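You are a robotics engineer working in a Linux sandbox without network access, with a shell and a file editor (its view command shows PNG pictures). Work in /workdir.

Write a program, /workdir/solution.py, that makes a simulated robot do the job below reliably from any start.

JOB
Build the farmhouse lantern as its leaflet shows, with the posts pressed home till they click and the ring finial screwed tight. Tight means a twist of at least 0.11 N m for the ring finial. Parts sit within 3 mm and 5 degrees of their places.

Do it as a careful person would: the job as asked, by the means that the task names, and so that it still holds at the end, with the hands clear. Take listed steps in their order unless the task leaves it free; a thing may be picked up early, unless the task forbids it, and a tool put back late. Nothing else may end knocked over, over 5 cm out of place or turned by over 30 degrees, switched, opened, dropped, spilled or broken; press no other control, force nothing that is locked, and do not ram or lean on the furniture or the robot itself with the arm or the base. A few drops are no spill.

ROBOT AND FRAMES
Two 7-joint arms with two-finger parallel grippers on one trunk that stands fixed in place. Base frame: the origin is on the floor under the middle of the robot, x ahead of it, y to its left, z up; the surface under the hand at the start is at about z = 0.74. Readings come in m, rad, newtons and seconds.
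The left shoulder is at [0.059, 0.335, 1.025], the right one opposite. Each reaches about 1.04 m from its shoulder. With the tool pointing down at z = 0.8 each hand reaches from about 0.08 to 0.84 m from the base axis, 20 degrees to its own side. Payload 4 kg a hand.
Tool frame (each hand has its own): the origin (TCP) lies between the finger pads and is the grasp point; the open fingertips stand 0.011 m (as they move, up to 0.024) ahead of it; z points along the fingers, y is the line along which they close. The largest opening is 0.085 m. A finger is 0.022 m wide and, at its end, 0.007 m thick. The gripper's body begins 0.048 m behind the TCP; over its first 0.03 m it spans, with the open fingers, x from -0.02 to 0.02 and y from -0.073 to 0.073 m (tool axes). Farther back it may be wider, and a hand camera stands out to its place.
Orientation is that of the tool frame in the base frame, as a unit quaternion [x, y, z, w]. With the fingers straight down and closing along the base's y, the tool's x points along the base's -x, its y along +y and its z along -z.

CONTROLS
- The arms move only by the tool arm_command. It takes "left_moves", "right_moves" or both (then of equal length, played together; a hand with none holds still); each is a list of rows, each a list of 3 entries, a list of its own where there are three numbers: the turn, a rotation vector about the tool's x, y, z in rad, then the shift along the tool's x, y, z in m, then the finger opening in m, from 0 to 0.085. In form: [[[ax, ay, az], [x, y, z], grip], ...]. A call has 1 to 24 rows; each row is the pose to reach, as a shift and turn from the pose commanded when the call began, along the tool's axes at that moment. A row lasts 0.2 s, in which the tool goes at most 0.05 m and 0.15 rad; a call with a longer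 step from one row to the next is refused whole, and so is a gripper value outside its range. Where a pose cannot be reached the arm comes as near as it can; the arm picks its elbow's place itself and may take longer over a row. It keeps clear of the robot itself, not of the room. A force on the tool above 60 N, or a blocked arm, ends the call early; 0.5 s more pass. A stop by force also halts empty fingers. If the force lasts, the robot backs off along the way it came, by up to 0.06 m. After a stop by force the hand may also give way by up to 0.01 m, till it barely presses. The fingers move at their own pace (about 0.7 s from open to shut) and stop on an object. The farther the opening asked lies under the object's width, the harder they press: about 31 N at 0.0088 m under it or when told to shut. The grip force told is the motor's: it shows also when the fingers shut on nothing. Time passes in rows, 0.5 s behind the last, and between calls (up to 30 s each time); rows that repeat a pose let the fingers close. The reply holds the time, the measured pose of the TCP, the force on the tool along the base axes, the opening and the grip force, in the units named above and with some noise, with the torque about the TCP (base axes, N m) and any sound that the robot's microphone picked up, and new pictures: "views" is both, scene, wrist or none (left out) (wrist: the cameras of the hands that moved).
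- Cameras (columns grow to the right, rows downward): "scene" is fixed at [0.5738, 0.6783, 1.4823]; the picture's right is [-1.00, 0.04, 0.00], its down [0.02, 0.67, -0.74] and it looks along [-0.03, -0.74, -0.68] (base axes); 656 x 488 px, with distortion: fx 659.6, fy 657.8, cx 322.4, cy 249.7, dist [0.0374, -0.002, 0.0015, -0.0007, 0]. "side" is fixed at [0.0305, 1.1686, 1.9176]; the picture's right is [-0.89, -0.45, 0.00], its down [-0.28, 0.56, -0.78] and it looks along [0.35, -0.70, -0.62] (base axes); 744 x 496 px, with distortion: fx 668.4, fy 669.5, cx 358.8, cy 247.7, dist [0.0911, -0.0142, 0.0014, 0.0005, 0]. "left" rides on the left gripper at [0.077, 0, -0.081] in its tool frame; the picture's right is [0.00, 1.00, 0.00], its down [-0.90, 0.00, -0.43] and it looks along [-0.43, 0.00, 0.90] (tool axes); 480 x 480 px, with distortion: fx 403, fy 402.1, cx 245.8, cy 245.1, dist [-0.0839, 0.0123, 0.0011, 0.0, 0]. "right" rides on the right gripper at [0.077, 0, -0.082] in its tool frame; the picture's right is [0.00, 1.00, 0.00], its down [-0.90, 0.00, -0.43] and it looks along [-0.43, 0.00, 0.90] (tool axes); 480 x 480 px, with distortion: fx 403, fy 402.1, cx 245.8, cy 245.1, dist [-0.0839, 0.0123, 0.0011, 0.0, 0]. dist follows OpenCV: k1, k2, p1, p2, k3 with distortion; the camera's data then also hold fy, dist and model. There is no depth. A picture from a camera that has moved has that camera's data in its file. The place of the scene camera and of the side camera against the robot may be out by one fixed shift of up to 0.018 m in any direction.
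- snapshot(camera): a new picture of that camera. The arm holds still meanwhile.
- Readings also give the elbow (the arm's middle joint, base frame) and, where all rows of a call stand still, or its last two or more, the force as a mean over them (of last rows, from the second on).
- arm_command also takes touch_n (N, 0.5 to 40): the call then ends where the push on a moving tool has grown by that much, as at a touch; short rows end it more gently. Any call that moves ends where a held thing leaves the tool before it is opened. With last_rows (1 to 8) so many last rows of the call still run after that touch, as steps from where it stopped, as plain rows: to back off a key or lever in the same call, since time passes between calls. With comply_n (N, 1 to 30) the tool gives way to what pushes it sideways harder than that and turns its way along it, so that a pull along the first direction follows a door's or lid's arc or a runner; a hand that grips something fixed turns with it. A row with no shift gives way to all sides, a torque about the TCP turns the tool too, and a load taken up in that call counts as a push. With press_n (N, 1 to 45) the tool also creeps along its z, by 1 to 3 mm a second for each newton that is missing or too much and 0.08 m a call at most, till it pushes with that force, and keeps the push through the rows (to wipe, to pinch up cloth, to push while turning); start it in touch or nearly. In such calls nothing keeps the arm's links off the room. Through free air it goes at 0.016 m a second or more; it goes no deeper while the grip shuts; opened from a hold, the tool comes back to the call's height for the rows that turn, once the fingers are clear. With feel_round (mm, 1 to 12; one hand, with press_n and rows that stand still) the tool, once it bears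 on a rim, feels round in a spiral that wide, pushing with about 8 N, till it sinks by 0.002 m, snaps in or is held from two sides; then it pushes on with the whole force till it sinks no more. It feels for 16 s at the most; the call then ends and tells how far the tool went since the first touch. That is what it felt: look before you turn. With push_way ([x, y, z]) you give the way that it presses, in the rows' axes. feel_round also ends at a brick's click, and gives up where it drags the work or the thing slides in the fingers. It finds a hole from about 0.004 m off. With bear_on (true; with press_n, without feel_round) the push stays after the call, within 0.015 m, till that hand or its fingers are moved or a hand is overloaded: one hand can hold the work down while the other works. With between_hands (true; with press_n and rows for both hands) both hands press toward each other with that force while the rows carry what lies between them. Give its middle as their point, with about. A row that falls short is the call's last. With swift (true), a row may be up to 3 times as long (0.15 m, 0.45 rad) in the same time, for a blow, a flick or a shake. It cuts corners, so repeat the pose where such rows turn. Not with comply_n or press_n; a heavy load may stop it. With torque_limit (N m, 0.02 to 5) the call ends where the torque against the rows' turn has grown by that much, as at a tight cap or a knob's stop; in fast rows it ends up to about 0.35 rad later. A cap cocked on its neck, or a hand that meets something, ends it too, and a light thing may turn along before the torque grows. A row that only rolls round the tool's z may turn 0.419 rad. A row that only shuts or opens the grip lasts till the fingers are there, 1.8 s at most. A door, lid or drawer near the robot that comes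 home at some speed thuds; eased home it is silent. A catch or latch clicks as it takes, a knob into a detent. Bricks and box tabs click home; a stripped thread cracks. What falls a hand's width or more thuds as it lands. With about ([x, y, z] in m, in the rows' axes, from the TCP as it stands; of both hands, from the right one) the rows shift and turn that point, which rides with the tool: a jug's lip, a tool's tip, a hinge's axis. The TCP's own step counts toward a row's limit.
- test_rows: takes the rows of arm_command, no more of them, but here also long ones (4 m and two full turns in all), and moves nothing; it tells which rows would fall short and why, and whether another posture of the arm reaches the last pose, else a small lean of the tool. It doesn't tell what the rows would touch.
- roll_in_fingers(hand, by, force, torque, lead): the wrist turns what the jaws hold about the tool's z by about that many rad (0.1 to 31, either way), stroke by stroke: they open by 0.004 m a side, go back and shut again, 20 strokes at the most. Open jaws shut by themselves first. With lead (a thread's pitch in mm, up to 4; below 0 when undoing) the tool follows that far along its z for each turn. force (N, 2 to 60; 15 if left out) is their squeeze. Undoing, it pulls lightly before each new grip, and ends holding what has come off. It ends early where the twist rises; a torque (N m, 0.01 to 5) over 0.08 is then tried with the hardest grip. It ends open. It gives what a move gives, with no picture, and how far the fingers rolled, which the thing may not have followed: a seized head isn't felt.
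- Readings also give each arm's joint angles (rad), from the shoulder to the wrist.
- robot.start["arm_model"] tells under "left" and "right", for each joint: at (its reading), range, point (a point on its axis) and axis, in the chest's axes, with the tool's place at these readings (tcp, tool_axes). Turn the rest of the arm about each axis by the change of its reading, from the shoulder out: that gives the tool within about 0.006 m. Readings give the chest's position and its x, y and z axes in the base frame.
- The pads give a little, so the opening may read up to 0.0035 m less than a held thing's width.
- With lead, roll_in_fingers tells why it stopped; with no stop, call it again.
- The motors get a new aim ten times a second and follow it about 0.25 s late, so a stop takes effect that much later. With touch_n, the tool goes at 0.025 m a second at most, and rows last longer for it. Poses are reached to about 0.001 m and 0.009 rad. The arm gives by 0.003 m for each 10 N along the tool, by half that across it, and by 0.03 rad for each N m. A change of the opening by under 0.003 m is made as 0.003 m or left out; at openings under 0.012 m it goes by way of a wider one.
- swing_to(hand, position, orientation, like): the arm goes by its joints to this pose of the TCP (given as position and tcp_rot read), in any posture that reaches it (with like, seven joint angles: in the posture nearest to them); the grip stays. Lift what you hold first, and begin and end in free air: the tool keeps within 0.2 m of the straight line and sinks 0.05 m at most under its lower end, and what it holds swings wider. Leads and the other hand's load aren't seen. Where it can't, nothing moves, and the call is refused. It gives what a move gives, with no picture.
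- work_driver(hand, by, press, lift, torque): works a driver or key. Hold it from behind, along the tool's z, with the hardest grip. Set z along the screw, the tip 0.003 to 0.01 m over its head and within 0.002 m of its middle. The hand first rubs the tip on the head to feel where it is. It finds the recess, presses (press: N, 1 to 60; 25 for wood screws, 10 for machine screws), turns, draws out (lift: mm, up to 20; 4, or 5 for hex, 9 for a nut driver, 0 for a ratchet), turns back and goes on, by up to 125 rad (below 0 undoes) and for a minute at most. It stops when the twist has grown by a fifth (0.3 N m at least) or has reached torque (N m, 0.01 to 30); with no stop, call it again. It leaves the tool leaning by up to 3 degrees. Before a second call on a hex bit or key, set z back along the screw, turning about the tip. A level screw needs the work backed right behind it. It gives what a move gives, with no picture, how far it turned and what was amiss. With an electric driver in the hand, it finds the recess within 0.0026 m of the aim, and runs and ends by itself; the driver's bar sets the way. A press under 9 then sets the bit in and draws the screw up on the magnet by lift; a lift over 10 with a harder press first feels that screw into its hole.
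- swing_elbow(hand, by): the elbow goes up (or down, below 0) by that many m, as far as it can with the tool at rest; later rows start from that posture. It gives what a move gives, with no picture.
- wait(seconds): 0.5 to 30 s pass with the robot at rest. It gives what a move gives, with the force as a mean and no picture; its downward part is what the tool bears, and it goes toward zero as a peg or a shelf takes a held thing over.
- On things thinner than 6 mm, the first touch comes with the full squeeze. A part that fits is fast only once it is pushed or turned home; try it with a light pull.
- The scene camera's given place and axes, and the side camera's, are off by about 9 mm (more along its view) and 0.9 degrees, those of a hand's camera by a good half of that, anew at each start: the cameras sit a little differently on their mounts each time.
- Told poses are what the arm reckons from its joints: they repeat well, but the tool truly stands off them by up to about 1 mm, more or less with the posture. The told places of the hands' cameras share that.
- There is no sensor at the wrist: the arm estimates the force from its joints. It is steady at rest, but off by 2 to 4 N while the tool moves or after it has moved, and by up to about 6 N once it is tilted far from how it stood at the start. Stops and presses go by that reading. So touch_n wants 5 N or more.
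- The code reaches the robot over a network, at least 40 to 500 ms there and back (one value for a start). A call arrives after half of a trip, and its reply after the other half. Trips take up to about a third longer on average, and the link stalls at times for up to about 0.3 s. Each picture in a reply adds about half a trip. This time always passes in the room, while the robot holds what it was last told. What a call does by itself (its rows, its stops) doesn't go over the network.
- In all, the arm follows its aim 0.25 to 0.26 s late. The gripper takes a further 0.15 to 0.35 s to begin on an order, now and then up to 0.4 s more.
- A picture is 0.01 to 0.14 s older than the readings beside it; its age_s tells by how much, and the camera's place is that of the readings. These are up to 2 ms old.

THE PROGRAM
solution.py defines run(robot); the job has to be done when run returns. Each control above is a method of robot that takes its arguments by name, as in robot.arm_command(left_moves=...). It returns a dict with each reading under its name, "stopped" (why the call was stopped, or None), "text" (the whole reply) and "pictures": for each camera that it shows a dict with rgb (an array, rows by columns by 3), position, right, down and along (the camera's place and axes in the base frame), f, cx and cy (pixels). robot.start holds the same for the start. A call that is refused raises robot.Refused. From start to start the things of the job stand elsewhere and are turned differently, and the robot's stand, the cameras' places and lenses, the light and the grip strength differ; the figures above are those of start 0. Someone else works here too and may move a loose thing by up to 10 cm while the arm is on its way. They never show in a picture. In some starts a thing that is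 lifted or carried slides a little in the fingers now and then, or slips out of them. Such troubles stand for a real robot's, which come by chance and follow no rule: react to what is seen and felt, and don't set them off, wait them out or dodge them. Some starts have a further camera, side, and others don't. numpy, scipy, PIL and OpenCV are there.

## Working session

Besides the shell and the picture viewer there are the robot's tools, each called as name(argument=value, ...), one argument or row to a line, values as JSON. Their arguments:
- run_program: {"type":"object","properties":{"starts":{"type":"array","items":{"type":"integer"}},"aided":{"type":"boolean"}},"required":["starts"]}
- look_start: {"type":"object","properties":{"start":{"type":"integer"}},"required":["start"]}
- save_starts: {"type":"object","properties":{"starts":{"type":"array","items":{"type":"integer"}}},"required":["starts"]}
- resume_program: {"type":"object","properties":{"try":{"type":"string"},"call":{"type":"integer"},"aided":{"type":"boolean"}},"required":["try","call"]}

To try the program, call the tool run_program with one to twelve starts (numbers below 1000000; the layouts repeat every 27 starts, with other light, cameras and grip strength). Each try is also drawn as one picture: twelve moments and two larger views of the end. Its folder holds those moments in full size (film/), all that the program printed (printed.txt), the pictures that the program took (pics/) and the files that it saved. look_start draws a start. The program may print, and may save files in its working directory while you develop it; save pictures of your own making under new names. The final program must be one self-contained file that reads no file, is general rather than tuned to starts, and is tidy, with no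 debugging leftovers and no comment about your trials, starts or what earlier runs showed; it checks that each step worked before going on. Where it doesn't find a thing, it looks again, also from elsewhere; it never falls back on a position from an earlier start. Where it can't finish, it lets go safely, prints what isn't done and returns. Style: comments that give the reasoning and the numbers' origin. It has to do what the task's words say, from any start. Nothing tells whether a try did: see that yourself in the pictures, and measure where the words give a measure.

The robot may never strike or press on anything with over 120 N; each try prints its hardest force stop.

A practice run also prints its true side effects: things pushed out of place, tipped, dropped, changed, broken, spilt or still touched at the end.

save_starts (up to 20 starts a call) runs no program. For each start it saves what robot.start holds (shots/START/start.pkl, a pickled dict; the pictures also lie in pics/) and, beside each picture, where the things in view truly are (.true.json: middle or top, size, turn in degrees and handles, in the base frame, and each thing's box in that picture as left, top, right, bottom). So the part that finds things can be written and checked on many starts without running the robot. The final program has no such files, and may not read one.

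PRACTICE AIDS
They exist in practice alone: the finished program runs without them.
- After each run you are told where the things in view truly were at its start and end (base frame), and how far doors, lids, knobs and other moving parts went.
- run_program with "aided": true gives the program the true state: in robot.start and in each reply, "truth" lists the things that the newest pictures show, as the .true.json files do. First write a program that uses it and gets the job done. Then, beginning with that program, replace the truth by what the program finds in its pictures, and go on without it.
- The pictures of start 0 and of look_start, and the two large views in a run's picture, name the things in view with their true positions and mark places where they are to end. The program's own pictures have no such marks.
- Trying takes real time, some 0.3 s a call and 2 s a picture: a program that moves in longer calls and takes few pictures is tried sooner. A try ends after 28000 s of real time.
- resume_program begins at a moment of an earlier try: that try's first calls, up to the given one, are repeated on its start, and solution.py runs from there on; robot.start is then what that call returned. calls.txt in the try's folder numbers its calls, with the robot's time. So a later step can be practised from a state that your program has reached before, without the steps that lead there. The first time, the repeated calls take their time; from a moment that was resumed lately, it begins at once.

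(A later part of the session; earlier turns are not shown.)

```bash
cd /workdir; wc -l src/*.py; cat build.sh; cat src/a_geom.py src/d_arm.py
```

```text
   286 src/a_geom.py
   243 src/b_view.py
   217 src/c_parts.py
   300 src/d_arm.py
   112 src/e_find.py
   243 src/f_scene.py
   254 src/g_plan.py
    86 src/h_align.py
   384 src/i_work.py
   283 src/j_job.py
  2408 total
#!/bin/bash
# build.sh [dev [extra files]]: joins the modules into solution.py
cd /workdir
cat src/[a-z]_*.py > tmp/new.py
if [ "$1" = dev ]; then shift; cat dev/wrap.py "$@" >> tmp/new.py; fi
python3 -m py_compile tmp/new.py && cp tmp/new.py solution.py && wc -l solution.py
import heapq
from functools import cached_property, lru_cache

import cv2
import numpy as np
from scipy.spatial import ConvexHull
from scipy.spatial.transform import Rotation

MM = 0.001
DEG = np.pi / 180
X, Y, Z = np.eye(3)


class Mishap(Exception):
    """A step went wrong in a way that a fresh look and another try may mend."""


# ------------------------------------------------------------------------------------------
# Rigid motions, as 4 x 4 matrices
# ------------------------------------------------------------------------------------------

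def norm(v):
    return np.linalg.norm(v, axis=-1)


def unit(v):
    v = np.asarray(v, float)
    return v / np.maximum(norm(v), 1e-12)[..., None]


def pose(axes=None, place=(0, 0, 0)):
    T = np.eye(4)
    if axes is not None:
        T[:3, :3] = axes
    T[:3, 3] = place
    return T


def shift(*by):
    return pose(place=by[0] if len(by) == 1 else by)


def turn(rotation_vector):
    return pose(cv2.Rodrigues(np.asarray(rotation_vector, float))[0])


def turn_about(point, rotation_vector):
    return shift(point) @ turn(rotation_vector) @ shift(-np.asarray(point))


def inv(T):
    return pose(T[:3, :3].T, -T[:3, :3].T @ T[:3, 3])


def apply(T, points):
    return np.asarray(points, float) @ T[:3, :3].T + T[:3, 3]


def rotvec(T):
    return Rotation.from_matrix(T[:3, :3]).as_rotvec()


def to_six(T):
    return np.r_[rotvec(T), T[:3, 3]]


def from_six(v):
    return shift(v[3:]) @ turn(v[:3])


def apart(A, B):
    """The distance and the angle between two poses."""
    return norm(A[:3, 3] - B[:3, 3]), norm(rotvec(inv(A) @ B))


def between(A, B, share):
    return A @ from_six(to_six(inv(A) @ B) * share)


def angle_between(a, b):
    return float(np.arctan2(norm(np.cross(a, b)), np.dot(a, b)))


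def swing(a, b):
    """The shortest turn that takes direction a to direction b."""
    axis = np.cross(a, b)
    if norm(axis) < 1e-9:
        axis = np.cross(a, X if abs(unit(a)[0]) < 0.9 else Y)
    return turn(unit(axis) * angle_between(a, b))


def wrap(angle, period=2 * np.pi):
    return (angle + period / 2) % period - period / 2


def heading(v):
    return np.arctan2(v[..., 1], v[..., 0])


def level(angle):
    """The horizontal unit vector with this heading."""
    return np.array([np.cos(angle), np.sin(angle), 0.0])


def upright(place, yaw=0.0):
    return shift(place) @ turn(Z * yaw)


def raised(T, by):
    return shift(0, 0, by) @ T


def backed(T, by):
    """A tool pose, drawn back along its fingers."""
    return T @ shift(0, 0, -by)


def tilt_of(T):
    return angle_between(T[:3, 2], Z)


def yaw_of(T):
    return heading((swing(T[:3, 2], Z) @ T)[:3, 0])


# ------------------------------------------------------------------------------------------
# Shapes: sampled edges (to compare with pictures) and convex solids (to hide and to hit)
# ------------------------------------------------------------------------------------------

def rectangle(half_x, half_y, z, x=0.0, y=0.0):
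    return np.array([[x + a * half_x, y + b * half_y, z] for a, b in ((1, -1), (1, 1), (-1, 1), (-1, -1))])


def circle(radius, z, x=0.0, y=0.0, count=None):
    count = count or (48 if radius > 15 else 16)
    a = np.arange(count) * 2 * np.pi / count
    return np.c_[x + radius * np.cos(a), y + radius * np.sin(a), np.full(count, float(z))]


def box(half_x, half_y, low, high, x=0.0, y=0.0):
    return np.vstack([rectangle(half_x, half_y, low, x, y), rectangle(half_x, half_y, high, x, y)])


class Solid:
    """The convex hull of some points (mm), kept as planes (m): normals @ p <= offsets inside."""

    def __init__(self, *points):
        points = np.vstack(points) * MM
        hull = ConvexHull(points)
        planes = np.unique(np.round(hull.equations, 6), axis=0)
        self.corners, self.triangles = points[hull.vertices], points[hull.simplices]
        self.normals, self.offsets = planes[:, :3], -planes[:, 3]
        self.middle = self.corners.mean(0)
        self.radius = norm(self.corners - self.middle).max()

    @cached_property
    def points(self):
        """Its middle and points along its edges. Of two solids that overlap, one has some in the other."""
        spacing = max(3 * MM, self.radius / 12)
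        a, b = self.triangles.reshape(-1, 3), np.roll(self.triangles, 1, 1).reshape(-1, 3)
        shares = np.linspace(0, 1, int(2 * self.radius / spacing) + 2)[:, None, None]
        points = (a + shares * (b - a)).reshape(-1, 3)
        return np.vstack([self.middle, self.corners, points[np.unique(np.round(points / spacing), axis=0, return_index=True)[1]]])

    def distance(self, points):
        """Below zero inside; outside never more than the true distance."""
        return (points @ self.normals.T - self.offsets).max(-1)

    def hides(self, eye, points, grow):
        """Which points lie behind this solid, grown by a margin, as seen from the eye."""
        rays = points - eye
        lengths = norm(rays)
        towards = self.middle - eye
        near = towards @ towards - np.maximum(rays @ towards / lengths, 0) ** 2 < (self.radius + 2 * abs(grow)) ** 2
        hidden = np.zeros(len(points), bool)
        if near.any():
            rate = rays[near] @ self.normals.T
            room = self.offsets + grow - self.normals @ eye
            at = room / np.where(np.abs(rate) < 1e-12, 1e-12, rate)
            enter = np.where(rate < 0, at, 0.0).max(1)
            leave = np.where(rate >= 0, at, np.inf).min(1)
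            hidden[near] = (enter < leave) & (enter < 1 - 3 * max(grow, 0) / lengths[near])
        return hidden


class Shape:
    """Built from measures in mm. Every edge sample knows the normals of its two faces, which
    tell from any side whether it is an outline, a crease or hidden. Of what is added while
    dark is set only the outline counts, since black faces barely differ. A leafy shape is
    matched to the green in a picture, smoothed over the size of its leaves."""

    SPACING = 2.0

    def __init__(self, dark=False, leaves=0.0):
        self.dark, self.leaves = dark, leaves * MM
        self.solids = []
        self.samples = np.zeros((0, 14))  # place, direction, two normals, sharp, dark

    @cached_property
    def corners(self):
        return np.vstack([solid.corners for solid in self.solids])

    @cached_property
    def middle(self):
        return (self.corners.min(0) + self.corners.max(0)) / 2

    def edge(self, a, b, face, other_face, sharp=True):
        a, b = np.asarray(a, float), np.asarray(b, float)
        count = max(1, round(norm(b - a) / self.SPACING))
        points = a + (np.arange(count)[:, None] + 0.5) / count * (b - a)
        rest = np.r_[unit(b - a), unit(face), unit(other_face), sharp and not self.dark, self.dark]
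        self.samples = np.vstack([self.samples, np.c_[points * MM, np.tile(rest, (count, 1))]])

    def solid(self, *corners):
        self.solids.append(Solid(*corners))

    def loft(self, low, high, draw="low high sides", hole=False, solid=True, below=None, above=None):
        """The wall between two loops that run anticlockwise. below and above are the loops that
        the surface goes on to, where it doesn't end in a flat cap."""
        def walls(a, b):
            return unit(np.cross(np.roll(a + b, -1, 0) - a - b, b - a)) * (-1 if hole else 1)

        axis = unit(np.cross(low - low.mean(0), np.roll(low, -1, 0) - low.mean(0)).sum(0))
        wall = walls(low, high)
        under = np.tile(-axis, (len(low), 1)) if below is None else walls(below, low)
        over = np.tile(axis, (len(low), 1)) if above is None else walls(high, above)
        for i in range(len(low)):
            j = (i + 1) % len(low)
            if "low" in draw:
                self.edge(low[i], low[j], wall[i], under[i])
            if "high" in draw:
                self.edge(high[i], high[j], wall[i], over[i])
            if "sides" in draw:
                self.edge(low[j], high[j], wall[i], wall[j], sharp=wall[i] @ wall[j] < 0.85)
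        if solid and not hole:
            step = max(1, len(low) // 24)
            self.solid(low[::step], high[::step])

    def torus(self, radius, tube, where, count):
        """A ring round the z axis of where (whose place is in mm). Leaves stand off by a quarter of their size."""
        def surface(tube, many):
            return [apply(where, circle(radius + tube * np.cos(a), tube * np.sin(a), count=count))
                    for a in np.linspace(0, 2 * np.pi, many, endpoint=False)]

        loops = surface(tube + self.leaves / MM / 4, 24)
        for k, loop in enumerate(loops):
            ahead = np.roll(loop, -1, 0) - loop
            faces = unit(np.cross(ahead, loop - loops[k - 1])), unit(np.cross(ahead, loops[(k + 1) % 24] - loop))
            rows = np.c_[(loop + ahead / 2) * MM, unit(ahead), faces[0], faces[1], np.zeros(count), np.full(count, self.dark)]
            self.samples = np.vstack([self.samples, rows])
        step = count // 12
        for i in range(0, count, step):
            self.solid(*[loop[[i, (i + step) % count]] for loop in surface(tube, 8)])


class Body:
    """Solids at a pose, and how much further off than usual the hands keep from them."""

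    def __init__(self, solids, T, padding=0.0):
        self.solids, self.T, self.padding = solids, T, padding


class Room:
    """Bodies, made ready for asking how near something comes to them."""

    def __init__(self, bodies):
        self.items = [(solid, inv(body.T), body.padding) for body in bodies for solid in body.solids]
        self.normals = np.vstack([solid.normals @ back[:3, :3] for solid, back, _ in self.items])
        self.offsets = np.concatenate([solid.offsets - solid.normals @ back[:3, 3] + padding for solid, back, padding in self.items])
        self.firsts = np.cumsum([0] + [len(solid.offsets) for solid, _, _ in self.items[:-1]])

    def distances(self, points):
        return np.maximum.reduceat(points @ self.normals.T - self.offsets, self.firsts, axis=1)

    def gap(self, solids, T, enough):
        """The least distance of these solids from the room, or enough if it is more."""
        rough = self.distances(apply(T, [s.middle for s in solids])) - np.array([[s.radius] for s in solids])
        least = enough
        for i, k in sorted(np.argwhere(rough < enough), key=lambda pair: rough[tuple(pair)]):
            if rough[i, k] >= least or least < 0:
                break
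            other, back, padding = self.items[k]
            M = back @ T
            close = min(other.distance(apply(M, solids[i].points)).min(), solids[i].distance(apply(inv(M), other.points)).min())
            least = min(least, max(close - padding, rough[i, k]))
        return least


# ------------------------------------------------------------------------------------------
# The arms
# ------------------------------------------------------------------------------------------

WIDE_OPEN = 0.085


@lru_cache(maxsize=None)
def finger_solids(opening_mm):
    """Both fingers with their links, pads first, in the tool's frame (from side views of a hand)."""
    half, tip = opening_mm / 2, fingertip(opening_mm * MM) / MM
    knuckle, heel = (half + 7.5, tip - 44.5), (half + 25.5, tip - 51)
    crank = np.array([56.9, -65.2]) + np.array([5.2, -24.4]) * opening_mm / 85

    def link(half_x, side, *joints):
        return Solid([(x, side * (y + dy), z + dz) for x in (half_x, -half_x) for y, z in joints
                      for dy, dz, _ in circle(6, 0, count=6)])

    solids = [Solid(box(11, 3.5, tip - 37.5, tip, 0, side * (half + 3.5))) for side in (1, -1)]
    for side in (1, -1):
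        solids += [Solid(box(10.5, 3, tip - 40, tip - 6, 0, side * (half + 10))), link(14, side, knuckle, heel),
                   link(19.5, side, knuckle, (13.2, -77.5)), link(14, side, heel, crank), link(19.5, side, crank, (30, -84))]
    return solids


PALM = [Solid(box(20, 22, -60, -48), box(20, 42, -96, -75)),
        Solid(circle(39, -250, count=12), circle(39, -95, count=12)),
        Solid(box(15, 23, -117, -78, -40)),
        Solid([(x, y, z) for y in (15, -15) for x, z in ((37, -125), (37, -112), (64, -90), (89, -79), (100, -101), (75, -115))]),
        Solid(box(26, 47, -163, -134, 56))]


ROLLING_HAND = [Solid(circle(108, -170, count=16), circle(108, -75, count=16), circle(50, 25, count=16))]


def hand_solids(opening):
    return finger_solids(int(round(opening / MM))) + PALM


def tool_pose(place, yaw, lean):
    """Fingers down, the camera on the side that yaw points to, the fingers tipped that way by lean."""
    return upright(place, yaw) @ turn(X * np.pi) @ turn(Y * lean)


class Arm:
    """The geometry of one arm: a ball joint at the shoulder, an elbow and a ball joint at the
    wrist. The real one has offsets of some mm, which is near enough to choose postures by."""

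    GIRTH = 0.05
    SWIVELS = np.array([0, 25, -20]) * DEG   # the elbow, outward from straight above

    def __init__(self, start, name):
        model = start["arm_model"][name]
        joints = np.array(model["point"] + [model["tcp"]])
        self.side = 1 if name == "left" else -1
        self.shoulder = np.array(start["chest position"]) + [joints[0, 0], joints[0, 1], joints[1, 2]]
        self.upper, self.fore, self.wrist = norm(np.diff(joints[1::2], axis=0))
        # The last 6 mm of the full stretch take the elbow through 15 degrees; it lags there.
        self.reach = self.upper + self.fore - 0.007
        self.limits = np.array(model["range"])[:, 1]
        self.signs = np.array([-1, 1, 1, 1, 1, 1, 1] if name == "left" else [1, 1, -1, 1, -1, 1, -1])
        self.links = [[Solid(circle(self.GIRTH / MM, -40, count=8), circle(self.GIRTH / MM, length / MM + 40, count=8))]
                      for length in (self.upper, self.fore, 0.03)]
        # Out of the other hand's way, and above all that can stand on the table.
        self.parked = self.postures(tool_pose((0.36, self.side * 0.41, 1.1), self.side * 15 * DEG, 10 * DEG)[None, None])[0][0, 0]

    def forward(self, joints):
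        """For rows of joint angles: the places of shoulder, elbow and wrist, and the tool's pose."""
        t = np.atleast_2d(joints) * self.signs
        upper = Rotation.from_euler("ZY", t[:, :2])
        fore = upper * Rotation.from_euler("ZY", t[:, 2:4])
        hand = fore * Rotation.from_euler("ZYZ", t[:, 4:] + [0, 0, np.pi])
        elbow = self.shoulder + upper.apply(Z) * self.upper
        wrist = elbow + fore.apply(Z) * self.fore
        tools = np.tile(np.eye(4), (len(t), 1, 1))
        tools[:, :3, :3], tools[:, :3, 3] = hand.as_matrix(), wrist + hand.apply(Z) * self.wrist
        return np.stack([np.broadcast_to(self.shoulder, elbow.shape), elbow, wrist], 1), tools

    def elbow(self, span, swivel):
        """The elbow's place for a place of the wrist, both counted from the shoulder."""
        stretch, along = np.minimum(norm(span), self.reach)[..., None], unit(span)
        ahead = np.minimum((self.upper ** 2 - self.fore ** 2 + stretch ** 2) / (2 * stretch), self.upper)
        above = unit(Z - along * along[..., 2:])
        outward = np.cross(above, along) * self.side
        return ahead * along + np.sqrt(self.upper ** 2 - ahead ** 2) * (np.cos(swivel) * above + np.sin(swivel) * outward)

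    def backward(self, tools, swivel, flip):
        """Joint angles for tool poses, and how far the wrist is from the shoulder."""
        span = tools[:, :3, 3] - tools[:, :3, 2] * self.wrist - self.shoulder
        elbow = self.elbow(span, swivel)
        back = np.where((elbow[:, :2] * span[:, :2]).sum(1) < 0, -1, 1)
        first = np.c_[heading(elbow * back[:, None]), back * np.arccos(unit(elbow)[:, 2])]
        upper = Rotation.from_euler("ZY", first)
        f = upper.inv().apply(unit(span - elbow))
        second = np.c_[heading(f), np.arccos(np.clip(f[:, 2], -1, 1))]
        M = (upper * Rotation.from_euler("ZY", second)).inv().as_matrix() @ tools[:, :3, :3]
        third = np.c_[heading(M[:, :, 2] * flip), flip * np.arccos(np.clip(M[:, 2, 2], -1, 1)),
                      np.arctan2(-flip * M[:, 2, 1], flip * M[:, 2, 0])]
        return np.c_[first, second, third] * self.signs, norm(span)

    def strain(self, joints, stretch):
        """How awkward postures are. Near a joint's end, at full stretch and where two axes line
        up, straight moves make the elbow wander off or fall short."""
        q = np.abs(joints)
        cost = ((q[:, 2] / 1.2) ** 2 + (q[:, 4] / 1.8) ** 2 + (q[:, 6] / 2.1) ** 4 + (q[:, 5] / 1.9) ** 8
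                + 3 * np.exp(-(q[:, 5] / 0.3) ** 2) + 0.7 * np.exp(-(q[:, 1] / 0.15) ** 2)
                + (np.maximum(stretch - self.reach + 0.04, 0) / 0.028) ** 2)
        return np.where((q > self.limits - 0.12).any(1) | (stretch > self.reach + 1e-4), np.inf, cost)

    def postures(self, tools):
        """For rows of tool poses that lie on a short way each: the least awkward joint angles that
        follow the way, and their strain (inf: out of reach)."""
        count, stops = tools.shape[:2]
        ways = [self.backward(tools.reshape(-1, 4, 4), swivel, flip) for swivel in self.SWIVELS for flip in (1, -1)]
        joints = np.array([way[0] for way in ways]).reshape(-1, count, stops, 7)
        costs = np.array([self.strain(*way) for way in ways]).reshape(-1, count, stops).max(2)
        costs = np.where(np.ptp(joints, axis=2).max(2) < 1, costs, np.inf) + np.repeat(np.abs(self.SWIVELS), 2)[:, None]
        best = costs.argmin(0), np.arange(count)
        return joints[best], costs[best]

    def following(self, tool, joints):
        """The joint angles that a straight move from this posture to a pose nearby ends in, or None."""
        (shoulder, elbow, wrist), = self.forward(joints)[0]
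        along = unit(wrist - shoulder)
        above = unit(Z - along * along[2])
        swivel = np.arctan2((elbow - shoulder) @ np.cross(above, along) * self.side, (elbow - shoulder) @ above)
        ways = [self.backward(tool[None], swivel, flip) for flip in (1, -1)]
        q, stretch = min(ways, key=lambda way: norm(way[0][0] - joints))
        return q[0] if np.isfinite(self.strain(q, stretch)[0]) and np.abs(q[0] - joints).max() < 1.2 else None

    def eased(self, tools, pivots, most):
        """Tool poses, leant about points toward the shoulder as far as the arm's reach and the
        wrist's bend ask for."""
        wrists = tools[..., :3, 3] - tools[..., :3, 2] * self.wrist
        span = wrists - self.shoulder
        axis = np.cross(span, wrists - pivots)
        too_far = 1.08 * (norm(span) - self.reach + 0.5 * MM) * norm(span) / np.maximum(norm(axis), 1e-6)
        too_bent = np.arccos((unit(span - self.elbow(span, 0.0)) * tools[..., :3, 2]).sum(-1).clip(-1, 1)) - self.limits[5] + 0.14
        lean = np.clip(np.maximum(too_far, too_bent), 0, most)
        R = Rotation.from_rotvec((unit(axis) * lean[..., None]).reshape(-1, 3)).as_matrix().reshape(tools.shape[:-2] + (3, 3))
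        leant = tools.copy()
        leant[..., :3, 3] -= pivots
        leant[..., :3, :] = R @ leant[..., :3, :]
        leant[..., :3, 3] += pivots
        return leant

    def balls(self, places, tool):
        """Centres of balls that fill the arm from above the shoulder to the hand."""
        stops = np.vstack([places, backed(tool, self.wrist - 0.06)[:3, 3]])
        return np.vstack([np.linspace(a, b, n) for a, b, n in zip(stops, stops[1:], (9, 7, 2))])[2:]

    def limbs(self, joints, tool, opening, padding=0.0):
        """The bodies of the arm and the hand in a posture."""
        stops = np.vstack([self.forward(joints)[0][0], tool[:3, 3]])
        return [Body(hand_solids(opening), tool, padding)] + [
            Body(link, shift(a) @ swing(Z, b - a), padding) for link, a, b in zip(self.links, stops, stops[1:])]


class Robot:
    """The line to the robot: the newest readings, and what the microphone has picked up."""

    def __init__(self, robot):
        self.robot, self.readings, self.clicks = robot, robot.start, 0
        self.hands = Hand(self, "left"), Hand(self, "right")

    def call(self, control, **arguments):
        try:
            reply = getattr(self.robot, control)(**arguments)
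        except self.robot.Refused as refusal:
            raise Mishap(f"{control} was refused: {refusal}") from refusal
        if "left_position" in reply:
            self.readings = reply
        heard = [line for line in reply["text"].splitlines() if line.startswith("heard")]
        self.clicks += any("snap" in line or "click" in line for line in heard)
        return reply


class Hand(Arm):
    """One arm as it stands, with its camera, and the ways to move it."""

    def __init__(self, line, name):
        start = line.readings
        super().__init__(start, name)
        self.line, self.name = line, name
        self.order = WIDE_OPEN
        self.load = None
        self.lens = start["pictures"][name]
        self.told_mount = inv(self.T) @ camera_pose(self.lens)
        self.mount = self.told_mount
        self.note_aim(None)

    def reading(self, what):
        return np.array(self.line.readings[f"{self.name}_{what}"])

    @property
    def T(self):
        return pose(Rotation.from_quat(self.reading("tcp_rot")).as_matrix(), self.reading("position"))

    @property
    def joints(self):
        return self.reading("joint angles")

    @property
    def opening(self):
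        return float(self.reading("opening"))

    @property
    def other(self):
        return next(hand for hand in self.line.hands if hand is not self)

    def bodies(self, padding=0.0):
        return self.limbs(self.joints, self.T, self.opening, padding)

    def view(self, picture):
        """The camera's axes are told to one more decimal than the tool's, so they give the turn."""
        tool = pose(camera_pose(picture)[:3, :3] @ self.told_mount[:3, :3].T, self.T[:3, 3])
        view = View(picture, [tool, self.mount], [Body(finger_solids(int(round(self.opening / MM))), tool)] + self.other.bodies())
        view.hand = self
        return view

    def aimed(self, target, distance, yaw, lean):
        """The tool pose from which the camera looks straight at a point."""
        T = tool_pose((0, 0, 0), yaw, lean)
        return shift(target - apply(T @ self.mount, distance * Z)) @ T

    def look(self):
        return self.view(self.line.call("snapshot", camera=self.name)["pictures"][self.name])

    def outcome(self, reply):
        """True if the move ended at the touch or the twist that was asked for; other stops raise."""
        stopped = reply["stopped"] or ""
        if stopped and "asked" not in stopped:
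            raise Mishap(stopped)
        if self.load and self.opening < self.load.width - 4.5 * MM:
            raise Mishap(f"the {self.load.kind.name} has slipped out")
        return bool(stopped)

    def play(self, poses, **options):
        """Go through these poses, one a row. True if that ended at a touch or a twist asked for."""
        for first in range(0, len(poses), 24):
            these = poses[first:first + 24]
            steps = [to_six(inv(self.aim) @ T) for T in these]
            rows = [[step[:3].tolist(), step[3:].tolist(), self.order] for step in steps]
            reply = self.line.call("arm_command", **{f"{self.name}_moves": rows}, **options)
            self.note_aim(None if reply["stopped"] or "press_n" in options else these[-1], norm(steps[-1][3:]) > 1 * MM)
            if self.outcome(reply):
                return True
        return False

    def note_aim(self, asked, moved=True):
        """Rows count from the commanded pose, which isn't told. The joints move in steps of 0.1
        degrees, so each move lands about 0.4 mm off it by chance. Undoing the last such error
        would only add it to the next; the mean over several moves tells the commanded pose."""
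        distance, angle = (np.inf, np.inf) if asked is None else apart(asked, self.T)
        if distance > 2 * MM or angle > 0.6 * DEG:
            self.aim, self.landings = self.T, 1
        else:
            self.landings = min(self.landings + moved, 6)
            self.aim = between(asked, self.T, moved / self.landings)

    def glide(self, *stops, step=0.02, turn_step=0.08, **options):
        """Straight lines through these poses, so far and so much round in each row."""
        poses = [self.aim]
        for stop in stops:
            start = poses[-1]
            distance, angle = apart(start, stop)
            count = max(1, int(np.ceil(max(distance / step, angle / turn_step))))
            poses += [between(start, stop, (k + 1) / count) for k in range(count)]
        return self.play(poses[1:], **options)

    @property
    def rolled(self):
        """How far the wrist stands from its middle, turning about the fingers."""
        return self.joints[6] * self.signs[6]

    def roll(self, angle, step, **options):
        count = int(np.ceil(abs(angle) / step - 1e-6))
        return self.play([self.aim @ turn(Z * angle * (k + 1) / count) for k in range(count)], **options)

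    def press(self, force, rows=6):
        """Push straight down. The push stays until the hand is moved."""
        self.play([self.aim] * rows, press_n=force, push_way=(-self.T[2, :3]).tolist())

    def grip(self, opening):
        if abs(opening - self.order) > 1e-4:
            self.order = float(np.clip(opening, 0.0, WIDE_OPEN))
            self.play([self.aim])

    def swing_to(self, T, joints):
        quaternion = Rotation.from_matrix(T[:3, :3]).as_quat()
        reply = self.line.call("swing_to", hand=self.name, position=T[:3, 3].tolist(), orientation=quaternion.tolist(), like=joints.tolist())
        self.note_aim(None)
        self.outcome(reply)


def camera_pose(picture):
    u, _, v = np.linalg.svd(np.c_[picture["right"], picture["down"], picture["along"]])
    return pose(u @ v, picture["position"])
```

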